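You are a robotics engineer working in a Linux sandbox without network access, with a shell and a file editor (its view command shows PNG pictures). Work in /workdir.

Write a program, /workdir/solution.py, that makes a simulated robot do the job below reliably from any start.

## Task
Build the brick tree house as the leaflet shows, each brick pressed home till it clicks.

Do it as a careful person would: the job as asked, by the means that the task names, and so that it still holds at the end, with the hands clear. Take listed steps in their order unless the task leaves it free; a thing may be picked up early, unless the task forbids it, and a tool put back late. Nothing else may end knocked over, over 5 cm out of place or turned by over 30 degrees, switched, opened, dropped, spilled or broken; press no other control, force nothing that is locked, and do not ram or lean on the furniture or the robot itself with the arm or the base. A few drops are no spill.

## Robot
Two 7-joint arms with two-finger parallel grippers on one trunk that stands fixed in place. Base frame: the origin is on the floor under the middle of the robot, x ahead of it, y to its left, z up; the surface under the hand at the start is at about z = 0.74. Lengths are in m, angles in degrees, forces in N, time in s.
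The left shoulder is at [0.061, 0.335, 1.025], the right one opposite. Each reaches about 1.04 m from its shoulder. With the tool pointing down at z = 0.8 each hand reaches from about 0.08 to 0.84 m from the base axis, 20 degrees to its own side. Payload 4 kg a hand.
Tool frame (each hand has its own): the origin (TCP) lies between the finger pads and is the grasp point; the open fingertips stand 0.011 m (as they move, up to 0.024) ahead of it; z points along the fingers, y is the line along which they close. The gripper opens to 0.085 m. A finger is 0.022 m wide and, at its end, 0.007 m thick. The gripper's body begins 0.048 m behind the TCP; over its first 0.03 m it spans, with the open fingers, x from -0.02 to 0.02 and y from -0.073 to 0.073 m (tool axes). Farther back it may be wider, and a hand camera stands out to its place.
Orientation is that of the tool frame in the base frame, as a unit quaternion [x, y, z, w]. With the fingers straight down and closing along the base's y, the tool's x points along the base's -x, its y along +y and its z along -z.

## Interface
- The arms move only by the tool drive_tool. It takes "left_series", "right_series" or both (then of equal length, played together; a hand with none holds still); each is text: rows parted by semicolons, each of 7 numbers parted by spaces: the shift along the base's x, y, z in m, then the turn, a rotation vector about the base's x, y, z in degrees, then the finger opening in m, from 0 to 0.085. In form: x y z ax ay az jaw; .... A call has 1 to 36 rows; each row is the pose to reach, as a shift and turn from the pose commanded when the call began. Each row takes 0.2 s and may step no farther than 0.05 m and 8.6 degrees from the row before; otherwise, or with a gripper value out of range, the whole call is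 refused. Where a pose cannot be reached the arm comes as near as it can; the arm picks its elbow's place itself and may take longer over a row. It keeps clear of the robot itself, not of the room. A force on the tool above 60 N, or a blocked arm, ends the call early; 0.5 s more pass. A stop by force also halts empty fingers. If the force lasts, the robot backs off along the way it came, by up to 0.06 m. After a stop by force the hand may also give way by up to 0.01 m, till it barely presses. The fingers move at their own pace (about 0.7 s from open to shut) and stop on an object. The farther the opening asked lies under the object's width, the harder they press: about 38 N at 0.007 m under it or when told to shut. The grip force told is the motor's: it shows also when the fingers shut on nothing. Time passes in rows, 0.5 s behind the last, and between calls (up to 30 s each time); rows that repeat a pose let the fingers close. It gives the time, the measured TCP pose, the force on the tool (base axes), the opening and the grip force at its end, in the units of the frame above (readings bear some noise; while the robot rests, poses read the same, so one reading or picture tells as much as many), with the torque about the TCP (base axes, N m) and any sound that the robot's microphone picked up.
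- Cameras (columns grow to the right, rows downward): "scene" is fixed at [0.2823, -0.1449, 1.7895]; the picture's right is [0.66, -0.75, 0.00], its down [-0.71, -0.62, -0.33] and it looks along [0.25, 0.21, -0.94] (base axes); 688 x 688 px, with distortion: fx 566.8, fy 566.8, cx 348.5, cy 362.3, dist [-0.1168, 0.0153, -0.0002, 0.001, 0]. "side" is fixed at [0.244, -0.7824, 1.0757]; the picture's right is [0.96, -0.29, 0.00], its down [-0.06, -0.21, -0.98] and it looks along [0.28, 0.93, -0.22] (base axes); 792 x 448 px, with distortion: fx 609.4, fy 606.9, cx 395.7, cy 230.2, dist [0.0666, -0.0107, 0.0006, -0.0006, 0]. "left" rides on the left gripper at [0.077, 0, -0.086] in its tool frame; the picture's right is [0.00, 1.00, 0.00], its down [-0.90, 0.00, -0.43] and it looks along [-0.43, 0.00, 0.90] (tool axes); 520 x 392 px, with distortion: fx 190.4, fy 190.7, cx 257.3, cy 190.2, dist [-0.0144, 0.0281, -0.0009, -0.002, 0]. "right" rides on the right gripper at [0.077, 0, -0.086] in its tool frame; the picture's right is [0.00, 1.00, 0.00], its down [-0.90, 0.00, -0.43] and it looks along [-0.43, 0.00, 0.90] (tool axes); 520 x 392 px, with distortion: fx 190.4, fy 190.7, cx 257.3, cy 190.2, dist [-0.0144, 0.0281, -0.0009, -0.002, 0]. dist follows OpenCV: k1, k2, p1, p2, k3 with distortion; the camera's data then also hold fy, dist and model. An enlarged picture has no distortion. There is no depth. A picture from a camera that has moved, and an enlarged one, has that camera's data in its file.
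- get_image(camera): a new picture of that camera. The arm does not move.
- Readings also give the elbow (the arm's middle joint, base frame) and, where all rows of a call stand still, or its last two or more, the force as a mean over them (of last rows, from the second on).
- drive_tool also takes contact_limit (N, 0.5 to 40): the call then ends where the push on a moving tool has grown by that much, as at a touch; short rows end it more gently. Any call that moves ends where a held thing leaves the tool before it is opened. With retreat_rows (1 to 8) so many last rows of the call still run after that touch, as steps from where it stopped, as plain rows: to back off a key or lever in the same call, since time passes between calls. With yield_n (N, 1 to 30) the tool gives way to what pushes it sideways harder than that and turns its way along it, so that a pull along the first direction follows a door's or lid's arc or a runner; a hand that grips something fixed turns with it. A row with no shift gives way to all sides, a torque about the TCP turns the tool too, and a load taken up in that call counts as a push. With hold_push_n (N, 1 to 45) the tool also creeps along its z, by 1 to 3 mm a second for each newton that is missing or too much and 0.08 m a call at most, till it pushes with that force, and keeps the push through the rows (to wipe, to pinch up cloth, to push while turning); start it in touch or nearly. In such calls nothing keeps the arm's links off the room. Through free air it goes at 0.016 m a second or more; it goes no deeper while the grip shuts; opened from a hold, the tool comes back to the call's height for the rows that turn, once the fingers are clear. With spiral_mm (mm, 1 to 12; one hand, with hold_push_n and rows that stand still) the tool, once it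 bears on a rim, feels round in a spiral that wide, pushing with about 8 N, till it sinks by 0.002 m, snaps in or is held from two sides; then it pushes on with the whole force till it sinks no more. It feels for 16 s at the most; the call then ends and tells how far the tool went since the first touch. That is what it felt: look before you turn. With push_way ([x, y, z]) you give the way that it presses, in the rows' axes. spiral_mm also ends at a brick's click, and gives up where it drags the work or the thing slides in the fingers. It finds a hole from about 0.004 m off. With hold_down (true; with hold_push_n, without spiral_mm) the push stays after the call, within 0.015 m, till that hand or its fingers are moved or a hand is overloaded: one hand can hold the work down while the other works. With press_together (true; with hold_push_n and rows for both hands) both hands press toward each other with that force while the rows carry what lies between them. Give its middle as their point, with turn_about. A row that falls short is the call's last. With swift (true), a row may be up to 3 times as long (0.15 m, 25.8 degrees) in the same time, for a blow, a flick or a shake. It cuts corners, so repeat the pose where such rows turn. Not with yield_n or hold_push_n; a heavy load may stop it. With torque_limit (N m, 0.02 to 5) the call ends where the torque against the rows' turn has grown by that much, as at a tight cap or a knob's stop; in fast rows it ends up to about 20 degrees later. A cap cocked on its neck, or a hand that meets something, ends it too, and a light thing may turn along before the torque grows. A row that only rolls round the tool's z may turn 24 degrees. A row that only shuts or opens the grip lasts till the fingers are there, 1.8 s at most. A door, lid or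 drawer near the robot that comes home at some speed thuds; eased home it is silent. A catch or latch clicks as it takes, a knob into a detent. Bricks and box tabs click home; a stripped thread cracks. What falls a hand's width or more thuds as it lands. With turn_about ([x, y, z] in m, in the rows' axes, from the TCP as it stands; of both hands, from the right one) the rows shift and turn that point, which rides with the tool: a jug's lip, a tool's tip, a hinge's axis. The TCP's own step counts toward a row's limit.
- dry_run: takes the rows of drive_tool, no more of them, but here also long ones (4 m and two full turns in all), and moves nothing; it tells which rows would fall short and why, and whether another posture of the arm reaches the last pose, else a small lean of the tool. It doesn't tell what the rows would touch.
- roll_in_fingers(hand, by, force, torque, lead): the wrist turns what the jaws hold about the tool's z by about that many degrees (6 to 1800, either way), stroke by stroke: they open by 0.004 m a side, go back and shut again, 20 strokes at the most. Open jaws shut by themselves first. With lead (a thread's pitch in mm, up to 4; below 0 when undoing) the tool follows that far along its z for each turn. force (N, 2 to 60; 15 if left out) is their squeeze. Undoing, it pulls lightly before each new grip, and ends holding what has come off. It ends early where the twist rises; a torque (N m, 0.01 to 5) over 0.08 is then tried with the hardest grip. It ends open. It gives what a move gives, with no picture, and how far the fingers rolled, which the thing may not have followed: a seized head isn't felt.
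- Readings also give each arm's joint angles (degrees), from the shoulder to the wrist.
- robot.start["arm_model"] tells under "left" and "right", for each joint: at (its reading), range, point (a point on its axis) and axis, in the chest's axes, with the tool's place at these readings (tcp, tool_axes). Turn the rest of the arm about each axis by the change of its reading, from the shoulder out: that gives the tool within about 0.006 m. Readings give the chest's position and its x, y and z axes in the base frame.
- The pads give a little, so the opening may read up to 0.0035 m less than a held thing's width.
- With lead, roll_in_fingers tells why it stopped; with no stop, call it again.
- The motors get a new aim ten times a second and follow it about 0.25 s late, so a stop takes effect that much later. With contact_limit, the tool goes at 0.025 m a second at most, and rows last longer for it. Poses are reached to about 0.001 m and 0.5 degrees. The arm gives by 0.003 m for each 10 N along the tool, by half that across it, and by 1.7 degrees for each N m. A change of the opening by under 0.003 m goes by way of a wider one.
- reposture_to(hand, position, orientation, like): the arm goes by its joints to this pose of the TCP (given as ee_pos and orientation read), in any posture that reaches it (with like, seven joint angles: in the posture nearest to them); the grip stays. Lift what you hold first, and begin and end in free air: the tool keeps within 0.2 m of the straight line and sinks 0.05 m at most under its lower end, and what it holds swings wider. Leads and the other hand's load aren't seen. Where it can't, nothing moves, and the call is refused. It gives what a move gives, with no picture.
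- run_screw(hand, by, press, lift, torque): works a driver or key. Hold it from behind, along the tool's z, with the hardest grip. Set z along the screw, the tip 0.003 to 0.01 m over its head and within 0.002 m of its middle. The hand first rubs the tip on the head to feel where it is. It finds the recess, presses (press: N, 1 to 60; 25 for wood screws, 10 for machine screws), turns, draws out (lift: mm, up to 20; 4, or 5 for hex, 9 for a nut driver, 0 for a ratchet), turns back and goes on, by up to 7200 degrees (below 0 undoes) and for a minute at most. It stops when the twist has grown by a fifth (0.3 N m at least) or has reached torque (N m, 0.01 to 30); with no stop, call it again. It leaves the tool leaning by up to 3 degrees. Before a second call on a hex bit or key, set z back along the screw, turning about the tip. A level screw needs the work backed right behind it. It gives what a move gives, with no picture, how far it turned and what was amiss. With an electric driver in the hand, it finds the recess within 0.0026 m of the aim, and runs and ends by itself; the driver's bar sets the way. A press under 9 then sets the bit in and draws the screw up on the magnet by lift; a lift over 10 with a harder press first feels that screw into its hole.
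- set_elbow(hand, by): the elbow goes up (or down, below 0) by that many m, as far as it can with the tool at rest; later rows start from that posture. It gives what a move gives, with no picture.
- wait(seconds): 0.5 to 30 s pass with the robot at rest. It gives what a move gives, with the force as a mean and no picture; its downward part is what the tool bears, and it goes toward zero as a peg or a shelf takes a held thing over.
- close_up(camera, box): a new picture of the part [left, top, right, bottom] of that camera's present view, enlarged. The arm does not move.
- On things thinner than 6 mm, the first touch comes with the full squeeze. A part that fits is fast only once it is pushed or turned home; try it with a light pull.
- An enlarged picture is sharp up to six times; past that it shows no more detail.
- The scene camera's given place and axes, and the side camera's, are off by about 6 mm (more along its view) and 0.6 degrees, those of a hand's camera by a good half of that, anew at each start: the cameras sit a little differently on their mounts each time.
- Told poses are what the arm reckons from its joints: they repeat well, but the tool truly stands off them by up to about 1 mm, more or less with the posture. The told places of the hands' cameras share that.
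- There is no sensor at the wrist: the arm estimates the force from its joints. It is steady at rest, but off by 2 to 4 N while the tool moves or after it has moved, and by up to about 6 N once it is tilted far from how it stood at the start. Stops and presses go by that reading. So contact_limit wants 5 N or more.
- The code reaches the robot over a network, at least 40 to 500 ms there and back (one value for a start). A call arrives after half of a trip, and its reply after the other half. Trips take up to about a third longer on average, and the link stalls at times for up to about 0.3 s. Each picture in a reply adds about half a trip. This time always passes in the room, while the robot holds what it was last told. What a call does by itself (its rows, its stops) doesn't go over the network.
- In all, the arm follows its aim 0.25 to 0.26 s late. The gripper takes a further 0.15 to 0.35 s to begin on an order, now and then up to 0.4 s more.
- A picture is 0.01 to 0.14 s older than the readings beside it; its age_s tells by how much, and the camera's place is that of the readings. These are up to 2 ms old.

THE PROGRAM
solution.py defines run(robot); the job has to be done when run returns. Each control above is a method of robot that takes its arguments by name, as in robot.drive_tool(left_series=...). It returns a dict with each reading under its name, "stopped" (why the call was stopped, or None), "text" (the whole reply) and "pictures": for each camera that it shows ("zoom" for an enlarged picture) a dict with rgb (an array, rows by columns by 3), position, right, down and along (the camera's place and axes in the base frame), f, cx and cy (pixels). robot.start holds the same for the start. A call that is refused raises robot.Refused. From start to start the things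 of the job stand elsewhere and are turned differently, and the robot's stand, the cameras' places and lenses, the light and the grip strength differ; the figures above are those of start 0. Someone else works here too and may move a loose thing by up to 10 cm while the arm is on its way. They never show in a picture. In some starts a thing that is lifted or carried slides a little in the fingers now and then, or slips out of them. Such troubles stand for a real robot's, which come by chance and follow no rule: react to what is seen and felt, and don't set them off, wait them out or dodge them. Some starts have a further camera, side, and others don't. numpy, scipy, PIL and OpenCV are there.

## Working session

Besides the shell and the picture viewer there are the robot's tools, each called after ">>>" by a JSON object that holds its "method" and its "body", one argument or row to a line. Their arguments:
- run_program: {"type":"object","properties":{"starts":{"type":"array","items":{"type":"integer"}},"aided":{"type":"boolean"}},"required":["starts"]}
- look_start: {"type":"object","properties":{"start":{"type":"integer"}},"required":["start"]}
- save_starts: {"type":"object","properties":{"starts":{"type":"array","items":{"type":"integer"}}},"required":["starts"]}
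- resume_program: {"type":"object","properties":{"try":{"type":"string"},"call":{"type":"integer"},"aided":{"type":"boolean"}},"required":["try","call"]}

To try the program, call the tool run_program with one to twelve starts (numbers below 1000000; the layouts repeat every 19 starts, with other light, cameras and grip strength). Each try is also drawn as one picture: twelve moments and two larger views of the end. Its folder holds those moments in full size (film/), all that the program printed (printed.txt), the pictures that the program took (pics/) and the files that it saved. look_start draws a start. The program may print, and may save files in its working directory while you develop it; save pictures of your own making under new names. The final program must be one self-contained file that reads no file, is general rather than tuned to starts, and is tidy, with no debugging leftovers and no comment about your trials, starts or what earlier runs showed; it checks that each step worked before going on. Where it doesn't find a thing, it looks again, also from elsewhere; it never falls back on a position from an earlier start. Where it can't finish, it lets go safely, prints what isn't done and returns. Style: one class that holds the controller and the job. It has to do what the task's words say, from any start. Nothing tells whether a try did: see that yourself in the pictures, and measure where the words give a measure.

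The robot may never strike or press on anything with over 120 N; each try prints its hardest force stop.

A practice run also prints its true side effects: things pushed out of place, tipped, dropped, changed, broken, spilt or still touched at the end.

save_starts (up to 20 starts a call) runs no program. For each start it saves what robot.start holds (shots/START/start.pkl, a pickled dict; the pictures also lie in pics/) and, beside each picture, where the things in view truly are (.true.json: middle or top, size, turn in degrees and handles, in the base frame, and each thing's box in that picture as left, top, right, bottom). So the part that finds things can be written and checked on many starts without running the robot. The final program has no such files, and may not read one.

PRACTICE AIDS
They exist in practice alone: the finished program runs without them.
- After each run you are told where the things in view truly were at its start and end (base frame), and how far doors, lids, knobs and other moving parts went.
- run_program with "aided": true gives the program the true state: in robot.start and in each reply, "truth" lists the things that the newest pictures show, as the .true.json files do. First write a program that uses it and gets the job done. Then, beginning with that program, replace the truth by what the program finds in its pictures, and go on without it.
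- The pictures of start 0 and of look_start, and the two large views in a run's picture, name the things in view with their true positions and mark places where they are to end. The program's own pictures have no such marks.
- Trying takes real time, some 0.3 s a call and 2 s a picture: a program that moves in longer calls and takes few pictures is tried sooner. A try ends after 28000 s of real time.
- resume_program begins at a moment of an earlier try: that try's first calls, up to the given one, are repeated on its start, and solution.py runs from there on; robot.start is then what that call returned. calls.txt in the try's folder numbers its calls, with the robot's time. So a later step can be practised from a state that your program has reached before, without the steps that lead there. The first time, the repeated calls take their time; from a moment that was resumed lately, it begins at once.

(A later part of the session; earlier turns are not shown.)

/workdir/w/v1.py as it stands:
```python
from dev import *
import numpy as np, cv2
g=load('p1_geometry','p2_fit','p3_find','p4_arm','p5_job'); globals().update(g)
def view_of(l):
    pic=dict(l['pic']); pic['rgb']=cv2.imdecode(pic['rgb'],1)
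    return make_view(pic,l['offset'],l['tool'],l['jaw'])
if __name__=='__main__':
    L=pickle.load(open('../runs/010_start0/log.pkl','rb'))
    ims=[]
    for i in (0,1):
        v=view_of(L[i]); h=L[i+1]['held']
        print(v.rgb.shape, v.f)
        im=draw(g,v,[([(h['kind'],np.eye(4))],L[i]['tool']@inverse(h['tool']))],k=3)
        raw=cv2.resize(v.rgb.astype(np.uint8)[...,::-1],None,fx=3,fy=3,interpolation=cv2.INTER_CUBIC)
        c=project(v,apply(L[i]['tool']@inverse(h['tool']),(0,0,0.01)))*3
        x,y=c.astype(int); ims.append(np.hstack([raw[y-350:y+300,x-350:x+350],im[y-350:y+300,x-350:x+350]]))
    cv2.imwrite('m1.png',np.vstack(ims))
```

```bash
cd /workdir/w; sed -n 288,655p p5_job.py
```

```text
            view = self.look_at(point, 0.199, np.degrees(np.arctan2(side * frame[1, 1], side * frame[0, 1])))
            self.absorb(view)
            for kind in set(self.missing()):
                found += fallen_onto(view, kind, self.fit_plate(view, frame).pose, self.built)
            found = sorted((part for part in found if part.kind in self.missing()), key=lambda part: -part.merit)
            if not self.missing() or found and found[0].merit > 0.68:
                break
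        self.loose += [part for part in found[:1] if part.merit > 0.5]

    def take_stock(self):
        """Search while parts are missing: where one was lost or its colour seen, on the model, then all round."""
        spots = [(apply(self.board, (x, y, 0)), yaw) for x, y, yaw in
                 product((-0.22, -0.04, 0.14), (-0.48, -0.24, 0, 0.24, 0.48), (100, -100))]
        origin, visited = self.tool(self.hand or "left")[:3, 3], []
        near_model = any(lead.area == np.inf and over(lead.place, self.plate, 0.1) for lead in self.leads)
        while len(self.missing()) > self.overlooked or self.stuck():
            colours = {shape(kind).colour for kind in self.missing()}
            leads = [lead for lead in self.leads if lead.colour in colours
                     and not any(length(lead.place - other) < 0.03 for other in visited)
                     and (lead.area == np.inf or not any(over(lead.place, part, 0.015) for part in self.loose))]
            if leads and len(visited) < 16:
                lead = max(leads, key=lambda lead: (inside_board(self.board, lead.place) > -0.04, lead.area))
                visited.append(lead.place)
                self.absorb(self.look_at(lead.place, 0.32 if lead.area > 0.005 else 0.19, 70 * (-1) ** len(visited)))
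            elif near_model:
                near_model = False
                self.search_model()
            elif spots:
                spots.sort(key=lambda spot: (spot[1], -length(spot[0] - origin)))
                spot, yaw = spots.pop()
                self.absorb(self.look_at(spot, 0.32, yaw))
            elif self.stuck():
                raise LookupError(f"not found: {', '.join(self.missing())}")
            else:
                self.overlooked = len(self.missing())
        self.leads = []

    def stuck(self):
        return self.plate is None or not any(part.kind == LEAFLET[self.built][0] for part in self.loose)

    def inspect(self, part, hand, yaw):
        """Look closely at a part; gives it as it lies now, or None where it has gone."""
        before = None
        for turn in (0, 110, -110):
            span = 0.11 + 2 * shape(part.kind).half[0] * 0.75 + 0.03 * (turn != 0)
            fresh = self.absorb(self.look_at(centre_of(part), min(span, 0.199), yaw + turn, hand))
            near = [other for other in fresh if other.kind == part.kind and length(centre_of(other) - centre_of(part)) < 0.03]
            if near:
                part = max(near, key=lambda other: other.merit)
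                confirmed = before is not None and angle_between(before[:3, 2], part.pose[:3, 2]) < 12
                if confirmed or part.merit > 0.6 and part.pose[2, 2] > 0.85:
                    return part
                before = part.pose
            elif not any(other is part for other in self.loose):
                break
        else:
            if before is not None:
                return part
        self.forget(part)
        return self.note_lost(part.kind, centre_of(part))

    def calibrate(self, hand):
        """Measure how far a hand's camera sits off its told place, from three looks at one flat part."""
        flat = [part for part in self.loose if part.pose[2, 2] > 0.999 and inside_board(self.board, centre_of(part)) > 0.01]
        for part in sorted(flat, key=lambda part: abs(range_of(hand, centre_of(part)) - 0.52))[:5]:
            way = centre_of(part) - shoulder(hand)
            rows, seen = [np.c_[0.02 * np.eye(3), np.zeros((3, 2))]], [np.zeros(3)]
            for turn in (-110, 0, 110):
                view = self.look_at(centre_of(part), 0.16, np.degrees(np.arctan2(way[1], way[0])) + turn, hand)
                found = sighting(view, part.kind, part.pose, (), 0.014, (0.3, 0.3, 8))
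                if found.merit > 0.5:
                    rows.append(np.c_[view.camera[:3, :3], -np.eye(3)[:, :2]])
                    seen.append((BOARD + shape(part.kind).half[2]) * UP - centre_of(found) + centre_of(part) * (1, 1, 0))
            rows, seen = np.concatenate(rows), np.concatenate(seen)
            solution = np.linalg.lstsq(rows, seen, rcond=None)[0]
            if len(seen) == 12 and np.abs(rows @ solution - seen).max() < 0.002:
                self.offset[hand] = self.offset[hand] + solution[:3]
                return

    def fit_plate(self, view, frame, things=(), tilt=0.3):
        """Fit the base plate with all that is built on it. Its studs also match a row off, so try the next rows."""
        def best_of(starts):
            return max((fit(view, assembly(self.built), start, (0.004, 0.004, 0.003, tilt, tilt, 3), COARSE + FINE[-2:],
                            solids_of([*things, *self.loose]), search) for start, search in starts),
                       key=lambda found: found.support)

        best = best_of([(frame, 0.0), (frame, 0.006)])
        for _ in range(4):
            hopped = best_of([(best.pose @ pose(PITCH * np.array([x, y, 0])), 0.004)
                              for x, y in ((1, 0), (-1, 0), (0, 1), (0, -1))])
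            if hopped.score < best.score + 0.02 or hopped.support < best.support:
                break
            best = hopped
        return best

    def find_plate(self):
        """Look for the base plate round its last place, and measure it afresh."""
        point, hand = centre_of(self.plate), self.hand or "left"
        for turn, span in ((0, 0.30), (90, 0.42), (-90, 0.30), (180, 0.42)):
            view = self.look_at(point, span, posture(hand, self.aim[hand]).yaw + turn)
            evidence = evidence_for(view, "green", view.hidden | area_of(view, self.loose + self.in_hand()))
            for _ in range(3):
                guesses = [frame for *_, frame in outline_guesses(view, "base plate", evidence, project(view, point))]
                point = apply(guesses[0], shape("base plate").centre)
            starts = [self.plate.pose] + [frame @ pose(turn=(0, 0, half)) for frame in guesses[:3] for half in (0, 180)]
            best = max((self.fit_plate(view, frame, self.in_hand(), 3) for frame in starts),
                       key=lambda found: found.score - apart(found.pose, self.plate.pose)[1] / 9000)
            if min(best.rim, best.score) > 0.45 and share_seen(view, "base plate", best.pose, ()) > 0.9:
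                self.plate = self.grounded(view, placed("base plate", best.pose))
                self.loose = [part for part in self.loose if not sunk_into(part, self.structure())]
                return
        raise RuntimeError("the base plate is not in sight")

    # ------------------------------------------------------------ planning

    def fit_hand(self, hand, tool, width, obstacles):
        """The opening with which a hand fits round a part, and a cost; None where it doesn't fit."""
        cost = self.effort(hand, tool)
        if cost == np.inf:
            return None
        for play in (0.008, 0.004):
            opening = min(width + 2 * play, WIDE)
            corners = apply(tool, np.r_[hand_corners(width), hand_corners(opening)])
            room = min(gap(hand_boxes(jaw), tool, obstacles) for jaw in (width, opening))
            if room > 0.002 and (corners[:, 2] - ground_under(self.board, corners)).min() > 0.0004:
                cost += 100 * intrusion(self.board, corners) + 0.003 / room + (play < 0.008)
                return SimpleNamespace(opening=opening, cost=cost)
        return None

    def seat_for(self, hand, step, grip, plate):
        """The easiest tool pose that puts a gripped part into its place in the model, with a cost."""
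        found = []
        for home in homes(step, plate):
            tool = home @ grip.tool
            if abs(tool[:3, 1] @ plate[:3, 1]) > 0.9:
                cost = max(self.effort(hand, tool), strain(hand, shifted(tool, HOVER * UP)))
                found.append(SimpleNamespace(tool=tool, cost=cost))
        return min((seat for seat in found if seat.cost < np.inf), key=lambda seat: seat.cost, default=None)

    def builders(self, plate, spare=0.0):
        """The hands that reach all of the model with the tool upright, were the base plate at this pose."""
        trunks = apply(plate, [slot(0)[:3, 3], slot(1)[:3, 3]])
        return [hand for hand in SIDES if np.all(np.abs(range_of(hand, trunks) - 0.525) < 0.15 - spare)]

    def borne(self, plate, spare=0.0):
        """Whether the base plate would lie firm under the pressing."""
        strip = apply(plate, box_corners((-0.068 - spare, -0.028 - spare, 0), (0.068 + spare, 0.028 + spare, 0)))
        ground = ground_under(self.board, strip)
        return bool(np.ptp(ground) == 0 and np.ptp(strip[:, 2]) < 0.004 and (strip[:, 2] - ground).max() < 0.008)

    def in_lane(self, part, shift):
        """The other things that a part would run into when slid so."""
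        footprint, way = KDTree(skin_of([part])[:, :2]), np.linspace(0.015 * unit(shift), shift, 12)
        return [other for other in (self.plate, *self.loose) if other is not part
                and footprint.query((skin_of([other])[::5] - way[:, None])[..., :2], distance_upper_bound=0.009)[0].min() < 1]

    def clearest(self, part, options, penalty):
        """The best shift for a part of some options (cost, shift), with a penalty for each thing in its lane."""
        return cheapest(options, lambda shift: SimpleNamespace(shift=shift, cost=penalty * len(self.in_lane(part, shift)))).shift

    def plate_shift(self):
        """The shift that takes the base plate to a place fit to build on; None where it lies well."""
        frame = self.plate.pose
        if self.borne(frame) and self.builders(frame):
            return None
        yaw, options = np.degrees(np.arctan2(frame[1, 0], frame[0, 0])), []
        for x, y in product(np.arange(-0.15, 0.1, 0.015), np.arange(-0.36, 0.37, 0.02)):
            site = pose(apply(self.board, (x, y, 0)), (0, 0, yaw))
            hands, shift = self.builders(site, 0.025), (site - frame)[:3, 3] * (1, 1, 0)
            if hands and self.borne(site, 0.022) and length(shift) > 0.02:
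                options.append((length(shift) + 0.15 * (2 - len(hands)), shift))
        return self.clearest(self.plate, options, 0.12)

    def part_shift(self, part, hand):
        """A short shift that takes a part into the open and nearer to the arms, and not against the board's rim."""
        start, options = centre_of(part), []
        for yaw, distance in product(range(0, 360, 20), (0.04, 0.07, 0.10)):
            way = pose(turn=(0, 0, yaw))[:3, 0]
            cost = self.rate_sites(part.kind, [start + distance * way], hand, self.obstacles(part))[1][0]
            uphill = ground_under(self.board, start + (distance + 0.02) * way) > ground_under(self.board, start)
            options.append((cost + 5 * distance + 100 * uphill, distance * way))
        return self.clearest(part, options, 5)

    def grip_cost(self, hand, part, grip):
        lean = angle_between(part.pose[:3, :3] @ grip.tool[:3, 2], -UP)
        return grip.cost + (lean / 30) ** 2 + 0.2 * (hand != self.hand) if lean < 61 else np.inf

    def plan_seating(self, part, obstacles=None):
        """The best way to take a part and put it straight into the model, or None."""
        built, obstacles = skin_of(self.structure()), self.obstacles(part) if obstacles is None else obstacles

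        def complete(hand, grip):
            take = self.fit_hand(hand, part.pose @ grip.tool, grip.width, obstacles)
            seat = take and self.seat_for(hand, self.built, grip, self.plate.pose)
            if seat and gap(hand_boxes(grip.width), seat.tool, built) > 0.0015:
                return SimpleNamespace(part=part, hand=hand, grip=grip, opening=take.opening, put=None,
                                       cost=take.cost + seat.cost)
            return None

        options = [(self.grip_cost(hand, part, grip) + 30 * (1 + grip.tool[2, 2]), hand, grip)
                   for hand in SIDES for grip in grips(part.kind) if grip.seats]
        return cheapest([option for option in options if option[0] < np.inf], complete)

    def rate_sites(self, kind, sites, hand, obstacles):
        """The room that a part would have at some places, and a cost for little room and for a long reach."""
        sites, things = np.asarray(sites), np.r_[obstacles, self.lane][::3]
        room = (cdist(sites[:, :2], things[:, :2]) - 0.8 * (things[:, 2] - BOARD - 0.03).clip(0)).min(1)
        room = np.minimum(room, inside_board(self.board, sites) + 0.02) - length(shape(kind).half)
        builders = self.builders(self.plate.pose) or list(SIDES)
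        reach = np.maximum(range_of(hand, sites), np.min([range_of(side, sites) for side in builders], 0))
        return room, 60 * (0.035 - room).clip(0) + 30 * (reach - 0.65).clip(0)

    def free_sites(self, kind, start, hand, obstacles):
        """Clear places on the board that this hand and one that builds both reach, the best first."""
        sites = apply(self.board, [(x, y, 0) for x in np.arange(-0.14, 0.15, 0.02) for y in np.arange(-0.40, 0.41, 0.02)])
        room, cost = self.rate_sites(kind, sites, hand, obstacles)
        cost += np.linalg.norm(sites - start, axis=1)
        return [sites[index] for index in cost.argsort()[:24:3] if room[index] > 0.004]

    def plan_putting(self, kind, hand, grip, resting, sites, obstacles, ready):
        """A pose at one of some sites to set a gripped part down in, resting in a given way; or None.

        With ready it must be possible to take the part from there straight into the model. A part
        that lies on its side is easiest to tip up with its studs across the arm's way.
        """
        solid = shape(kind)
        resting = shifted(resting, -apply(resting, solid.centre) * (1, 1, 0) - lowest(kind, resting) * UP)
        tool = resting @ grip.tool
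        if apply(tool, hand_corners(grip.width))[:, 2].min() < 0.0004:
            return None
        for rank, site in enumerate(sites):
            plans = []
            for yaw in range(0, 360, 20):
                frame = pose(site, (0, 0, yaw)) @ resting
                put = self.fit_hand(hand, frame @ grip.tool, grip.width, obstacles)
                if put:
                    endwise = abs(frame[:3, 2] @ unit((site - shoulder(hand)) * (1, 1, 0)) + 0.15)
                    turn = apart(frame @ grip.tool, self.aim[hand])[1]
                    plans.append(SimpleNamespace(pose=frame, opening=put.opening,
                                                 cost=put.cost + 2 * endwise + turn / 500 + 0.1 * rank))
            for plan in sorted(plans, key=lambda plan: plan.cost)[:4]:
                if not ready or self.plan_seating(placed(kind, plan.pose), obstacles):
                    return plan
        return None

    def plan_moving(self, part, ready, ways=None):
        """The best way to take a part and set it down elsewhere, turned toward upright; or None."""
        obstacles = self.obstacles(part)
        sites = {hand: self.free_sites(part.kind, centre_of(part), hand, obstacles) for hand in SIDES}

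        def complete(hand, grip, resting, upright):
            take = self.fit_hand(hand, part.pose @ grip.tool, grip.width, obstacles)
            put = take and self.plan_putting(part.kind, hand, grip, resting, sites[hand], obstacles, ready and upright)
            return put and SimpleNamespace(part=part, hand=hand, grip=grip, opening=take.opening, put=put,
                                           cost=take.cost + put.cost)

        options = []
        for grip, (resting, regrasps) in product(grips(part.kind), ways or restings(part.kind)):
            across, ahead = resting[2, :3] @ grip.tool[:3, 1:3]
            if abs(across) < 0.1 and ahead < -0.49:
                lean = np.degrees(np.arccos(-ahead.clip(-1, 1)))
                options += [(self.grip_cost(hand, part, grip) + (lean / 30) ** 2 + 20 * regrasps,
                             hand, grip, resting, regrasps == 0) for hand in SIDES]
        return cheapest([option for option in options if option[0] < np.inf], complete)

    def plan_using(self, part):
        return self.plan_seating(part) or self.plan_moving(part, True) or self.plan_freeing(part)

    def plan_clearing(self, part):
        return self.plan_moving(part, False) or self.plan_freeing(part)

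    def plan_freeing(self, part):
        """A way to carry a part that can't be turned over where it lies into the open, just as it lies."""
        return self.plan_moving(part, False, [(pose(turn=part.pose[:3, :3]), 1)]) if part.pose[2, 2] < 0.9 else None

    def plan_dragging(self, part, shift):
        """A hand and its pose with the shut fingertips on a part, from which it can slide the part so.

        They bear on it behind its middle, or it would tip over.
        """
        solid, upward = shape(part.kind), np.abs(part.pose[2, :3]).argmax() == np.arange(3)
        half = np.diff(solid.box, axis=0)[0] / 2
        local = solid.skin - solid.box.mean(0)
        top = local @ (upward * np.sign(part.pose[2, :3])) > half @ upward - 1e-6
        spots = skin_of([part])[top & (upward | (np.abs(local) < half - 0.004)).all(1)]
        cost = np.linalg.norm(spots - centre_of(part) + 0.011 * unit(shift), axis=1)
        cost += 10 * (0.005 - inside_board(self.board, spots)).clip(0)
        others = self.structure()[1:] if part is self.plate else self.structure()
        obstacles = skin_of(others + [other for other in self.loose if other is not part])
        for spot in spots[cost.argsort()[::12]]:
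            for hand in sorted(SIDES, key=lambda side: max(range_of(side, np.array([spot, spot + shift])))):
                for stance in stances(hand, spot, 0):
                    tools = [shifted(on_tips(stance), share * shift) for share in np.linspace(0, 1, 6)]
                    if all(self.effort(hand, shifted(tool, lift * UP)) < 1 for tool in tools for lift in (0, 0.03)) and all(
                            gap(hand_boxes(0), tool, obstacles) > 0.004
                            and intrusion(self.board, apply(tool, hand_corners(0))) < 0.005 for tool in tools):
                        return hand, tools[0]
        raise RuntimeError(f"no hand gets at the {part.kind}")

    # ------------------------------------------------------------ handling

    def take(self, plan):
        """Grip a part as planned and lift it."""
        self.use(plan.hand)
        tool = plan.part.pose @ plan.grip.tool
        self.jaw[self.hand] = plan.opening
        self.travel(drawn_in(self.hand, tool @ pose((0, 0, -0.035))))
        if abs(self.readings[f"{self.hand}_grip_width"] - plan.opening) > 0.003:
            self.set_jaw(plan.opening)
        self.move(tool, contact_limit=8)
        self.forget(plan.part)
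        self.held = SimpleNamespace(kind=plan.part.kind, tool=plan.grip.tool, width=plan.grip.width)
        self.set_jaw(plan.grip.width - 0.009)
        self.rise(0.035 if self.way_home() is None else 0.003)

    def way_home(self):
        """The move that takes the held part into its place, if it is at its studs already; else None.

        From there it must not be lifted, for it may have caught on them and bring the model along.
        """
        for part, home in product(self.in_hand(), homes(self.built, self.plate.pose)):
            if part.kind == LEAFLET[self.built][0] and np.less(apart(part.pose, home), (0.011, 15)).all():
                return home @ inverse(part.pose)
        return None

    def release(self, opening):
        self.held = None
        self.set_jaw(opening)
        self.rise(0.035)

    def set_down(self, put):
        """Lower the held part onto the board and let go of it."""
        tool = put.pose @ self.held.tool
        self.travel(drawn_in(self.hand, shifted(tool, 0.03 * UP)))
        self.drive(self.path_to(tool, step=0.004), contact_limit=7)
        self.loose.append(placed(self.held.kind, put.pose))
        if put.pose[2, 2] < 0.9:
            self.avoid.append((self.hand, tool))
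        self.release(put.opening)

    def drag(self, part, shift):
        """Press on a part with the shut fingers and slide it."""
        hand, tool = self.plan_dragging(part, shift)
        self.use(hand)
        self.jaw[hand] = 0
        self.travel(shifted(tool, 0.025 * UP))
        self.set_jaw(0)
        if self.drive(self.path_to(shifted(tool, -0.016 * UP), step=0.003), contact_limit=6):
            self.drive([self.aim[hand]] * 8 + self.path_to(shifted(self.aim[hand], shift), step=0.01),
                       hold_push_n=8, push_way=[0, 0, -1])
            self.aim[hand] = self.tool(hand)
            part.pose = shifted(part.pose, (self.aim[hand] - tool)[:3, 3] * (1, 1, 0))
        self.avoid.append((hand, tool))
        self.rise(0.04)

    def fit_held(self, view):
        """Measure how the held part sits between the fingers; it may have slid or tipped there."""
        held, tool = self.held, self.tool(self.hand)
        axes = np.abs(held.tool[:3, :3])
        slack = (*axes @ (0.005, 0.002, 0.005), *axes @ (1, 8, 1))
        guesses = [(0, 0, 0.0), (0, 0, 0.003), (0.005, 0, 0.006), (-0.005, 0, 0.006), (0, 12, 0.007), (0, -12, 0.007)]
        best = max((fit(view, [(held.kind, np.eye(4))], tool @ pose((0, 0, slid), (0, pitch, 0)) @ inverse(held.tool),
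                        slack, COARSE + FINE[-2:] if search else FINE[1:], solids_of(self.structure()), search)
                    for slid, pitch, search in guesses),
                   key=lambda found: found.score - np.dot(apart(found.pose, tool @ inverse(held.tool)), (10, 0.01)))
        if best.score < 0.45:
            raise RuntimeError(f"the held {held.kind} can't be made out")
        held.tool = inverse(best.pose) @ tool
```

```bash
cd /workdir/w; cat t16.py; cat sum.sh; cat trace.py; cat e_drop.py; ls ../runs | tail -8
```

```text
from v1 import *
import re
np.set_printoptions(precision=0,suppress=True)
for d in sorted(glob.glob('../runs/%s_*'%sys.argv[1])):
    L=pickle.load(open(d+'/log.pkl','rb')); lines=open(d+'/trace.txt').read().split('\n'); print('==',d)
    for n,l in enumerate(lines):
        if '!! DROP' not in l: continue
        t0=int(l.split()[0]); pics=[]; take=None; fal=[]
        for m in lines[n+1:]:
            if ' pic ' in m: pics.append(int(m.split()[3]))
            if 'FALLEN' in m: fal.append(m.split('@')[-1][:40])
            if 'TAKE ' in m and 'AGAIN' not in m or 'TAMP' in m: take=m; break
        e=L[pics[0]]; b=e['built']; kind=LEAFLET[b][0]; P=e['plate']; tr={}
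        for i in pics[:8]:
            T=L[i]['truth']; 
            for x in (T['things'] if isinstance(T,dict) else T):
                if NAMES.get(x['name'])==kind:
                    c=apply(inverse(P),x['centre'])
                    if abs(c[0])<0.13 and abs(c[1])<0.08 and not any(length(c-apply(slot(s),shape(LEAFLET[s][0]).centre))<0.004 for s in range(b)): tr[tuple(np.round(c*1000).astype(int).tolist())]=x.get('tilt')
        print(b,kind,'home',(apply(slot(b),shape(kind).centre)*1000),'truth',list(tr.items())[:2],'pics',pics[0],len(pics),'dt',take and int(take.split()[0])-t0, (take or '').split('@')[-1][:36],fal[:2])
#!/bin/bash
# sum.sh RUN: notable events of all starts of a run
for d in /workdir/runs/$1_start*; do echo "== $(basename $d)"; grep -h '!!\|DRAG\|PUT\|stopped in\|felt' $d/trace.txt | sed 's/ T \[[^]]*\]//; s/gripcost//; s/RuntimeError//' | cut -c1-${2:-170}; 
python3 - $d <<'P'
import re,sys
t=open(sys.argv[1]+'/trace.txt').read()
print('   engage tries',''.join(str(len(re.findall(r'GAUGE engage %d '%i,t))) for i in range(15)),'F',' '.join(re.findall(r'PRESSED \d+ sunk \S+ F (\d+)',t)),'grip',set(re.findall(r'grip (\d+)\.\d',t)))
f=[(float(a),float(b)) for a,b in re.findall(r'plate fit (\S+) rim (\S+)',t)]; h=[max(map(float,x.split())) for x in re.findall(r'held scores ([\d. ]+) moved',t)]
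if f and h: print('   min plate',sorted(min(x) for x in f)[:4],'min held',sorted(h)[:3],'proud',' '.join(re.findall(r'PROUD \d+ (\S+)',t)))
P
done


# ======== development only
import pickle, time, os
np.set_printoptions(precision=1, suppress=True, linewidth=200)
LOG = []; T0 = time.time(); B = TreeHouseBuilder; CALLS = [0]; TRUTH = {}
VERBOSE = open('trace.txt', 'w')
def say(s, *a):
    print('%5.0f c%-4d' % (s.readings['clock'], CALLS[0]), *a, file=VERBOSE, flush=True)
def mm(v): return np.asarray(v) * 1000
def brief(p):
    if p is None: return 'None'
    return '%s@%s tilt%.0f yaw%.0f m%.2f' % (p.kind, np.round(mm(centre_of(p))).astype(int), angle_between(p.pose[:3, 2], UP), np.degrees(np.arctan2(p.pose[1, 0], p.pose[0, 0])), getattr(p, 'merit', 0))
def wrap(name, before=None, after=None):
    f = getattr(B, name)
    def g(s, *a, **k):
        c = before(s, *a, **k) if before else None
        t = time.process_time()
        try: r = f(s, *a, **k)
        except Exception as e:
            if not getattr(e, 'said', 0): say(s, '!!', name, repr(e)); e.said = 1
            raise
        if after: after(s, r, c, *a, **k)
        return r
    setattr(B, name, g)
class Spy:
    def __init__(s, r): s.r = r; s.start = r.start; s.Refused = r.Refused; s.last = dict(text='')
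    def __getattr__(s, n):
        def call(**k):
            CALLS[0] += 1; s.last = getattr(s.r, n)(**k); return s.last
        return call
def snap(s): return dict(board=s.board, plate=s.plate and s.plate.pose.copy(), built=s.built, loose=[(p.kind, p.pose.copy()) for p in s.loose], held=s.held and dict(vars(s.held)), offsets=dict(s.offset))
def _pic(s, r, c, point, span):
    rep = s.robot.last; pic = dict(rep['pictures']['zoom']); pic['rgb'] = cv2.imencode('.png', pic['rgb'])[1]
    LOG.append(dict(hand=s.hand, pic=pic, tool=s.tool(s.hand), jaw=round(s.readings[s.hand + '_grip_width'], 3), offset=s.offset[s.hand], truth=rep.get('truth'), call=CALLS[0], tag=STACK[-1] if STACK else '', **snap(s)))
    say(s, '  pic', len(LOG) - 1, LOG[-1]['tag'], s.hand, np.round(mm(point)), round(span, 2))
wrap('picture', after=_pic)
STACK = []
def tagged(name):
    f = getattr(B, name)
    def g(s, *a, **k):
        STACK.append(name)
        try: return f(s, *a, **k)
        finally: STACK.pop()
    setattr(B, name, g)
for n in ('survey', 'take_stock', 'inspect', 'calibrate', 'find_plate', 'search_model', 'align', 'engage', 'look_at_place', 'tamp', 'press', 'take', 'set_down', 'drag', 'release'): tagged(n)
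def _drive(s, r, c, path, **k):
    R = s.readings; h = s.hand; e = s.tool(h); tag = STACK[-1] if STACK else ''
    extra = [l for l in R['text'].split('\n') if 'reach' in l or 'heard' in l or 'felt' in l]
    d, a = apart(e, path[-1]); s.peak = max(getattr(s, 'peak', 0), R[h + '_force'][2])
    if tag in ('press', 'engage', 'drag', 'tamp') or r or extra or d > 0.002 or a > 1:
        say(s, '   drive', tag, h, 'to', mm(path[-1][:3, 3]), 'err', mm((e - path[-1])[:3, 3]), '%.1fdeg' % a, 'F', R[h + '_force'], 'T', R[h + '_wrist_torque'], 'w', R[h + '_grip_width'], 'J', np.round(R[h + '_joint angles']).astype(int).tolist() if a > 3 else '', (r or '')[:110], [x[:120] for x in extra if 'stopped' not in x])
wrap('drive', after=_drive)
wrap('free_hand', before=lambda s: say(s, '  FREE', s.held and s.held.kind, s.readings[s.hand + '_grip_width'], mm(s.tool(s.hand)[:3, 3]), s.readings['stopped'], s.readings.get('heard')))
wrap('absorb', after=lambda s, r, c, v: say(s, '   fresh:', '; '.join(brief(p) for p in r), '| missing', len(s.missing())))
wrap('survey', after=lambda s, r, c: say(s, 'board', mm(s.board[:3, 3]), turn_of(s.board), 'plate', brief(s.plate), 'missing', s.missing()))
wrap('calibrate', after=lambda s, r, c, h: say(s, 'offset', h, mm(s.offset[h])))
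wrap('find_plate', after=lambda s, r, c: say(s, 'plate', brief(s.plate)))
wrap('fit_plate', after=lambda s, r, c, v, fr, *a, **k: say(s, '   plate fit %.2f rim %.2f n %d' % (r.score, r.rim, r.support), 'moved', mm((r.pose - fr)[:3, 3]), turn_of(r.pose @ inverse(fr))))
wrap('fit_held', before=lambda s, v: s.held.tool.copy(), after=lambda s, r, c, v: say(s, '   held scores ' + ' '.join('%.2f' % f.score for f in FITS[-6:]), 'moved(tool axes)', mm(apply(inverse(s.held.tool), shape(r.kind).centre) - apply(inverse(c), shape(r.kind).centre)), turn_of(inverse(s.held.tool) @ c)))
wrap('take', before=lambda s, p: say(s, 'TAKE', brief(p.part), p.hand, 'lean %.0f' % angle_between((p.part.pose @ p.grip.tool)[:3, 2], -UP), 'gripcost %.1f cost %.1f open %.3f' % (p.grip.cost, p.cost, p.opening), 'PUT ' + brief(placed(p.part.kind, p.put.pose)) if p.put else 'SEAT %d' % s.built))
wrap('drag', before=lambda s, p, sh: say(s, 'DRAG', brief(p), mm(sh)))
wrap('press', before=lambda s, seat, *x: (setattr(s, 'peak', 0), setattr(s, 'c0', s.joints), say(s, '  press seat', mm(seat[:3, 3]))), after=lambda s, r, c, seat, *x: say(s, '  PRESSED', s.built, 'sunk %s' % r, 'F %.0f' % s.peak, 'grip', s.readings[s.hand + '_gripper_force'], 'clicked' if s.joints > s.c0 else '!! NO CLICK' if s.built < 15 else 'silent'))
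def _gauge(s, r, c):
    if r:
        st = apply(s.plate.pose, studs_under(s.built)); g = (apply(inverse(r.way), st) - st).mean(0) * (1, 1, 0); t = s.tool(s.hand)
        say(s, '   GAUGE', STACK[-1] if STACK else '', s.built, 'off(tool xy) %.2f %.2f' % tuple(mm(g @ t[:3, :2])), 'beside %.2f above %.2f %.2f' % (mm(r.beside), mm(r.above.min()), mm(r.above.max())), 'turn', turn_of(inverse(r.way)) @ t[:3, :3])
    else: say(s, '   !! GAUGE none')
wrap('gauge', after=_gauge)
wrap('look_at_place', after=lambda s, r, c: say(s, '  PROUD', s.built, '!! None' if r is None else '%.2f beside %.2f merit %.2f' % (mm(r.above), mm(r.beside), r.merit), 'scores', ['%.2f' % f.score for f in FITS[-5:]], 'clicks', s.joints, 'real %.0f cpu %.0f' % (time.time() - T0, time.process_time())))
wrap('unwind', before=lambda s: say(s, '  !! UNWIND' if s.board is not None else 'unwind', s.robot.last['text'][:200], s.readings[s.hand + '_joint angles']))
wrap('take_up_again', before=lambda s: say(s, '  !! TAKE UP AGAIN'))
wrap('tamp', before=lambda s, k: say(s, '  !! TAMP' if s.built < 15 else 'final tamp', k))
FITS = []; _fit = fit
def fit(*a, **k):
    FITS[:] = FITS[-7:] + [_fit(*a, **k)]; return FITS[-1]
def run(robot):
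    b = B(Spy(robot))
    import threading, faulthandler
    faulthandler.dump_traceback_later(LIMIT, exit=True, file=VERBOSE)
    try: b.run()
    finally:
        pickle.dump(LOG, open('log.pkl', 'wb')); print('real %.0f cpu %.0f sim %.0f pics %d calls %d' % (time.time() - T0, time.process_time(), b.readings['clock'], len(LOG), CALLS[0]))
MAX_TROUBLES = 4; LIMIT = 3000
_fo = fallen_onto
def fallen_onto(*a):
    t = time.process_time(); r = _fo(*a); print('        FALLEN', a[1], [brief(x) for x in r], '%.0fs' % (time.process_time() - t), file=VERBOSE, flush=True); return r

_note = B.note
def note(s, r):
    _note(s, r)
    if 'pop' in r.get('heard', '') or s.built == 15 and 'click' in r.get('heard', ''): say(s, '  !! HEARD', r['heard'], STACK[-1:], s.joints)
B.note = note

# ======== experiment: let each part fall once over the model
RNG = np.random.default_rng(int(abs(time.time()) % 1e6)); DROPPED = set(); _al = B.align
def _align(s):
    seat = _al(s)
    if s.built not in DROPPED and s.built in (1, 3, 5, 6, 7, 9, 10, 11, 12, 13, 14):
        DROPPED.add(s.built); off = RNG.uniform(-1, 1, 2) * (0.012 if RNG.random() < 0.6 else 0.035)
        s.move(shifted(s.aim[s.hand], (0, 0, 0.02 if np.abs(off).max() > 0.012 else 0)))
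        s.move(shifted(s.aim[s.hand], (*off, 0)))
        say(s, '!! DROP', s.held.kind, mm(off)); s.set_jaw(s.held.width + 0.016)
    return seat
B.align = _align
MAX_TROUBLES = 5; PATIENCE = 1700; LIMIT = 3000
038_start156379
038_start255045
038_start264063
038_start813522
039_start255045
039_start264063
039_start517705
039_start813522
```

```bash
cd /workdir/w; sed -i 's/        e=L\[pics\[0\]\]/        if not pics: continue\n        e=L[pics[0]]/' t16.py; python3 t16.py 039 2>&1 | tail -36 | cut -c1-200; grep -h 'real' ../runs/039_*/printed.txt; for d in ../runs/039_*; do echo $d; grep '!!\|TAKE\|DRAG' $d/trace.txt | cut -c1-150 | tail -n 70 | awk '{print}' | grep -v 'TAKE UP' | head -0; done; grep '!!\|TAKE\|DRAG\|PRESSED' ../runs/039_start264063/trace.txt | cut -c1-170
```

```text
5 red 2x4 home [-32.   0.  61.] truth [((-25, -8, 67), 0)] pics 67 2 dt 10 [612 152 816] tilt0 yaw6 m0.68 left  []
6 brown 2x2 home [48.  0. 61.] truth [((64, 68, 17), 145), ((41, -71, 13), 180)] pics 75 8 dt 43 [641  48 765] tilt180 yaw-135 m0.60 []
7 yellow 2x2 home [-48.   0.  80.] truth [((-51, 3, 86), 1)] pics 96 1 dt 5 [584 161 835] tilt0 yaw3 m0.79 left  []
9 brown 2x2 home [48.  0. 80.] truth [] pics 112 6 dt 34 [704 348 767] tilt90 yaw0 m0.60 []
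10 blue slope home [-48.   0.  99.] truth [((-45, 3, 105), 1)] pics 129 1 dt 5 [585 164 855] tilt0 yaw-169 m0.76 le []
11 blue slope home [-16.   0.  99.] truth [((22, 73, 14), 90)] pics 137 9 dt 71 [584 309 769] tilt53 yaw-100 m0.60 []
12 green 2x6 home [48.  0. 99.] truth [] pics 152 6 dt 34 [704 388 765] tilt180 yaw14 m0.60 []
13 light green 2x4 home [ 48.   0. 118.] truth [] pics 170 3 dt None  []
== ../runs/039_start264063
1 brown 2x2 home [48.  0. 16.] truth [((71, -28, 21), 0)] pics 22 5 dt 23 [660 223 771] tilt0 yaw-179 m0.77 le []
3 brown 2x2 home [48.  0. 35.] truth [] pics 38 3 dt 16 [635 252 792] tilt0 yaw5 m0.52 left  []
5 red 2x4 home [-32.   0.  61.] truth [((-43, 10, 67), 0)] pics 56 7 dt 67 [543 252 816] tilt0 yaw-179 m0.80 le ["[543 253 816] tilt0 yaw-179 m0.77'] 29s"]
6 brown 2x2 home [48.  0. 61.] truth [((54, -7, 66), 1)] pics 71 1 dt 5 [641 242 816] tilt1 yaw6 m0.66 left  []
7 yellow 2x2 home [-48.   0.  80.] truth [((-46, -70, 16), 128)] pics 78 7 dt 38 [623 128 767] tilt90 yaw-40 m0.60 []
9 brown 2x2 home [48.  0. 80.] truth [((14, 18, 71), 67)] pics 115 3 dt 15 [639 243 829] tilt9 yaw4 m0.45 left  []
== ../runs/039_start517705
1 brown 2x2 home [48.  0. 16.] truth [((47, -11, 21), 0), ((108, 78, 10), 0)] pics 27 3 dt 16 [643  54 772] tilt0 yaw40 m0.53 left []
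3 brown 2x2 home [48.  0. 35.] truth [((-10, 9, 17), 180)] pics 39 47 dt 453 [661 188 767] tilt90 yaw80 m0.60 ["[586  31 773] tilt179 yaw-140 m0.58'] 8s", "[586  31 772] tilt178 yaw40 m0.60'] 8s"]
5 red 2x4 home [-32.   0.  61.] truth [((-29, -11, 66), 0)] pics 96 1 dt 7 [584   4 816] tilt0 yaw40 m0.72 left []
6 brown 2x2 home [48.  0. 61.] truth [] pics 102 14 dt 110 [681 248 767] tilt90 yaw180 m0.60 ['        FALLEN brown 2x2 [] 1s', '        FALLEN brown 2x2 [] 1s']
7 yellow 2x2 home [-48.   0.  80.] truth [((-45, 4, 85), 1)] pics 124 1 dt 6 [561   7 836] tilt1 yaw38 m0.72 righ []
9 brown 2x2 home [48.  0. 80.] truth [((85, 11, 21), 0)] pics 135 6 dt 31 [655  96 771] tilt0 yaw47 m0.56 left []
10 blue slope home [-48.   0.  99.] truth [((-44, 2, 104), 0)] pics 147 1 dt 6 [564   6 856] tilt0 yaw-140 m0.65 ri []
11 blue slope home [-16.   0.  99.] truth [] pics 152 6 dt 41 [521 128 769] tilt53 yaw-40 m0.60 []
== ../runs/039_start813522
1 brown 2x2 home [48.  0. 16.] truth [((53, 22, 21), 0)] pics 22 5 dt 32 [705 262 772] tilt0 yaw86 m0.67 left []
3 brown 2x2 home [48.  0. 35.] truth [((-15, 1, 21), 180)] pics 37 7 dt 52 [670 114 765] tilt180 yaw105 m0.60 []
5 red 2x4 home [-32.   0.  61.] truth [((-35, -4, 66), 0)] pics 56 1 dt 6 [621 227 817] tilt0 yaw6 m0.65 left  []
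6 brown 2x2 home [48.  0. 61.] truth [((49, 5, 67), 1)] pics 61 1 dt 6 [703 244 816] tilt1 yaw4 m0.60 left  []
7 yellow 2x2 home [-48.   0.  80.] truth [] pics 67 6 dt 41 [527  -2 767] tilt90 yaw-140 m0.60 []
9 brown 2x2 home [48.  0. 80.] truth [((46, -4, 85), 1)] pics 93 1 dt 6 [701 234 836] tilt1 yaw8 m0.59 left  []
10 blue slope home [-48.   0.  99.] truth [] pics 99 5 dt 29 [641 399 761] tilt0 yaw0 m0.74 left  []
11 blue slope home [-16.   0.  99.] truth [] pics 109 5 dt 28 [711 152 761] tilt0 yaw3 m0.70 left  []
12 green 2x6 home [48.  0. 99.] truth [((44, 0, 107), 5)] pics 119 1 dt 7 [698 236 856] tilt6 yaw6 m0.69 left  []
13 light green 2x4 home [ 48.   0. 118.] truth [] pics 125 7 dt 46 [744 104 761] tilt0 yaw2 m0.65 left  []
14 green 2x2 home [ 48.   0. 138.] truth [((46, -1, 143), 0)] pics 138 1 dt 6 [700 237 893] tilt0 yaw7 m0.73 left  []
real 2350 cpu 360 sim 1716 pics 173 calls 1021
real 2341 cpu 436 sim 1722 pics 152 calls 940
real 2307 cpu 375 sim 1723 pics 168 calls 888
real 1916 cpu 253 sim 1414 pics 143 calls 832
../runs/039_start255045
../runs/039_start264063
../runs/039_start517705
../runs/039_start813522
  114 c60   DRAG base plate@[539 251 755] tilt0 yaw4 m0.60 [48.8 -3.4 -0. ]
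  141 c73   TAKE brown 2x2@[566 539 761] tilt0 yaw78 m0.79 left lean 0 gripcost 0.0 cost 0.8 open 0.048 SEAT 0
  163 c88     PRESSED 0 sunk True F 13 grip 20.5 clicked
  175 c97   TAKE brown 2x2@[460 114 750] tilt0 yaw4 m0.78 left lean 0 gripcost 0.0 cost 0.2 open 0.048 SEAT 1
  188 c107  !! DROP brown 2x2 [ 25.  -25.6]
  189 c108  !! drive RuntimeError('the brown 2x2 is not between the fingers')
  191 c110    !! TAKE UP AGAIN
  203 c119    PROUD 1 !! None scores ['0.24', '0.28', '0.28', '0.26', '0.28'] clicks 1 real 296 cpu 53
  211 c125  TAKE brown 2x2@[660 223 771] tilt0 yaw-179 m0.77 left lean 0 gripcost 0.0 cost 0.6 open 0.048 SEAT 1
  234 c142    PRESSED 1 sunk True F 10 grip 17.9 clicked
  243 c150  TAKE brown 2x2@[747 257 761] tilt0 yaw33 m0.88 left lean 0 gripcost 0.0 cost 0.3 open 0.048 SEAT 2
  265 c167    PRESSED 2 sunk True F 11 grip 17.5 clicked
  272 c175  TAKE brown 2x2@[733 565 761] tilt0 yaw38 m0.76 left lean 8 gripcost 0.1 cost 0.7 open 0.048 SEAT 3
  285 c185  !! DROP brown 2x2 [-0.5 26.5]
  286 c186  !! drive RuntimeError('the brown 2x2 is not between the fingers')
  289 c188    !! TAKE UP AGAIN
  301 c197  TAKE brown 2x2@[635 252 792] tilt0 yaw5 m0.52 left lean 8 gripcost 0.1 cost 1.6 open 0.048 SEAT 3
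  308 c201  !! drive RuntimeError('the brown 2x2 is not between the fingers')
  318 c209  TAKE brown 2x2@[829 205 761] tilt0 yaw75 m0.77 left lean 15 gripcost 0.2 cost 3.8 open 0.048 SEAT 3
  345 c229    PRESSED 3 sunk True F 9 grip 17.2 clicked
  358 c239  TAKE orange 2x8@[ 617 -264  754] tilt0 yaw83 m0.86 right lean 0 gripcost 0.0 cost 0.8 open 0.048 PUT orange 2x8@[ 563 -132  754] tilt0 yaw60 m0.60
  381 c254  TAKE orange 2x8@[ 562 -133  754] tilt0 yaw60 m0.76 left lean 0 gripcost 0.0 cost 0.3 open 0.048 SEAT 4
  412 c274    PRESSED 4 sunk True F 22 grip 17.2 clicked
  420 c282  TAKE red 2x4@[477 -38 759] tilt17 yaw130 m0.82 left lean 13 gripcost 0.0 cost 0.6 open 0.048 SEAT 5
  434 c292  !! DROP red 2x4 [-10.8   9.9]
  435 c293  !! drive RuntimeError('the red 2x4 is not between the fingers')
  437 c295    !! TAKE UP AGAIN
  450 c304    PROUD 5 !! None scores ['0.25', '0.31', '0.32', '0.24', '0.25'] clicks 5 real 662 cpu 89
  501 c317  TAKE red 2x4@[543 252 816] tilt0 yaw-179 m0.80 left lean 8 gripcost 0.0 cost 2.2 open 0.048 SEAT 5
  528 c336    PRESSED 5 sunk True F 21 grip 18.5 !! NO CLICK
  533 c341    !! TAMP 5
  545 c350    PRESSED 5 sunk True F 23 grip 16.7 clicked
  558 c359  TAKE brown 2x2@[ 705 -243  761] tilt0 yaw73 m0.81 right lean 0 gripcost 0.0 cost 0.7 open 0.048 PUT brown 2x2@[543 -92 761] tilt0 yaw100 m0.60
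  585 c374  TAKE brown 2x2@[543 -93 761] tilt0 yaw100 m0.89 left lean 0 gripcost 0.0 cost 0.1 open 0.048 SEAT 6
  598 c384  !! DROP brown 2x2 [ 7.4 -5.4]
  599 c385  !! drive RuntimeError('the brown 2x2 is not between the fingers')
  601 c387    !! TAKE UP AGAIN
  603 c390  TAKE brown 2x2@[641 242 816] tilt1 yaw6 m0.66 left lean 1 gripcost 0.0 cost 2.6 open 0.048 SEAT 6
  630 c408    PRESSED 6 sunk True F 18 grip 17.7 clicked
  638 c416  TAKE yellow 2x2@[713 352 761] tilt0 yaw77 m0.80 left lean 0 gripcost 0.0 cost 0.2 open 0.048 SEAT 7
  651 c426  !! DROP yellow 2x2 [  3.8 -10.5]
  652 c427  !! drive RuntimeError('the yellow 2x2 is not between the fingers')
  654 c429    !! TAKE UP AGAIN
  666 c438    PROUD 7 !! None scores ['0.20', '0.18', '0.27', '0.21', '0.22'] clicks 7 real 970 cpu 148
  689 c451  TAKE yellow 2x2@[546 170 769] tilt128 yaw-176 m0.71 left lean 16 gripcost 0.0 cost 22.0 open 0.048 PUT yellow 2x2@[623 128 767] tilt90 yaw-40 m0.60
  737 c470  TAKE yellow 2x2@[623 127 767] tilt90 yaw140 m0.64 left lean 45 gripcost 0.1 cost 6.5 open 0.048 PUT yellow 2x2@[623 128 761] tilt0 yaw-40 m0.60
  776 c484  TAKE yellow 2x2@[624 127 761] tilt0 yaw-40 m0.86 left lean 8 gripcost 0.1 cost 1.2 open 0.048 SEAT 7
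  803 c502    PRESSED 7 sunk True F 11 grip 20.2 clicked
  818 c512  TAKE red 2x2@[765 -64 761] tilt0 yaw6 m0.82 right lean 15 gripcost 0.0 cost 1.2 open 0.048 PUT red 2x2@[583 -52 761] tilt0 yaw40 m0.60
  841 c527  TAKE red 2x2@[582 -53 761] tilt0 yaw39 m0.86 left lean 0 gripcost 0.0 cost 0.2 open 0.048 SEAT 8
  861 c541    PRESSED 8 sunk True F 11 grip 17.6 clicked
  873 c552  TAKE brown 2x2@[642 341 765] tilt180 yaw-139 m0.75 left lean 30 gripcost 0.4 cost 27.2 open 0.048 PUT brown 2x2@[643 368 767] tilt90 yaw0 m0.60
  903 c569  TAKE brown 2x2@[643 367 767] tilt90 yaw1 m0.67 left lean 0 gripcost 0.0 cost 21.0 open 0.048 PUT brown 2x2@[643 368 767] tilt90 yaw0 m0.60
  938 c587  TAKE brown 2x2@[644 367 767] tilt90 yaw-0 m0.67 left lean 0 gripcost 0.0 cost 21.3 open 0.048 PUT brown 2x2@[643 368 767] tilt90 yaw0 m0.60
  971 c604  TAKE brown 2x2@[643 367 767] tilt90 yaw0 m0.69 left lean 0 gripcost 1.0 cost 21.7 open 0.039 PUT brown 2x2@[643 368 767] tilt90 yaw0 m0.60
 1004 c621  TAKE brown 2x2@[643 367 767] tilt90 yaw-0 m0.65 left lean 30 gripcost 0.0 cost 22.9 open 0.048 PUT brown 2x2@[643 368 767] tilt90 yaw0 m0.60
 1050 c640  TAKE brown 2x2@[643 368 767] tilt90 yaw-0 m0.70 left lean 30 gripcost 0.0 cost 23.5 open 0.048 PUT brown 2x2@[643 368 767] tilt90 yaw0 m0.60
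 1091 c659  TAKE brown 2x2@[643 367 767] tilt90 yaw0 m0.66 left lean 0 gripcost 0.0 cost 23.6 open 0.048 PUT brown 2x2@[643 368 767] tilt90 yaw-140 m0.60
 1136 c678  TAKE brown 2x2@[644 366 767] tilt90 yaw40 m0.68 left lean 30 gripcost 0.4 cost 9.0 open 0.048 PUT brown 2x2@[643 368 761] tilt0 yaw180 m0.60
 1172 c694  TAKE brown 2x2@[643 366 761] tilt0 yaw180 m0.76 left lean 0 gripcost 0.0 cost 2.1 open 0.048 SEAT 9
 1187 c704  !! DROP brown 2x2 [-27.5   9.3]
 1188 c705  !! drive RuntimeError('the brown 2x2 is not between the fingers')
 1190 c707    !! TAKE UP AGAIN
 1202 c716  TAKE brown 2x2@[639 243 829] tilt9 yaw4 m0.45 left lean 9 gripcost 0.2 cost 3.0 open 0.048 SEAT 9
 1210 c720  !! drive RuntimeError('the brown 2x2 is not between the fingers')
 1342 c765  TAKE brown 2x2@[601 264 822] tilt66 yaw105 m0.74 left lean 29 gripcost 0.0 cost 23.7 open 0.048 PUT brown 2x2@[603 368 767] tilt90 yaw140 m0.60
 1381 c782  TAKE brown 2x2@[604 367 767] tilt90 yaw140 m0.62 left lean 0 gripcost 0.0 cost 22.4 open 0.048 PUT brown 2x2@[603 368 767] tilt90 yaw140 m0.60
 1420 c799  TAKE brown 2x2@[604 368 767] tilt90 yaw-40 m0.72 left lean 23 gripcost 0.0 cost 22.7 open 0.048 PUT brown 2x2@[603 368 767] tilt90 yaw-40 m0.60
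 1461 c816  TAKE brown 2x2@[604 368 767] tilt90 yaw-39 m0.71 left lean 8 gripcost 1.0 cost 23.6 open 0.039 PUT brown 2x2@[603 368 767] tilt90 yaw20 m0.60
 1516 c835  TAKE brown 2x2@[602 366 767] tilt90 yaw20 m0.74 left lean 22 gripcost 1.0 cost 23.2 open 0.039 PUT brown 2x2@[603 368 767] tilt90 yaw-20 m0.60
 1560 c852  TAKE brown 2x2@[604 367 767] tilt90 yaw161 m0.63 left lean 22 gripcost 0.0 cost 24.0 open 0.048 PUT brown 2x2@[603 368 767] tilt90 yaw-160 m0.60
 1598 c868  TAKE brown 2x2@[603 368 767] tilt90 yaw-160 m0.76 left lean 15 gripcost 0.0 cost 23.0 open 0.048 PUT brown 2x2@[603 368 767] tilt90 yaw-140 m0.60
 1638 c885  TAKE brown 2x2@[602 367 767] tilt90 yaw-140 m0.67 left lean 30 gripcost 0.4 cost 9.1 open 0.048 PUT brown 2x2@[603 368 761] tilt0 yaw180 m0.60
 1667 c899  TAKE brown 2x2@[604 366 761] tilt0 yaw180 m0.76 left lean 0 gripcost 0.0 cost 6.1 open 0.048 SEAT 9
 1692 c917    PRESSED 9 sunk True F 13 grip 20.7 clicked
 1702 c925  TAKE blue slope@[493 367 761] tilt0 yaw-120 m0.87 left lean 0 gripcost 0.0 cost 0.3 open 0.048 SEAT 10
 1715 c935  !! DROP blue slope [17.6 23.2]
 1716 c936  !! drive RuntimeError('the blue slope is not between the fingers')
```

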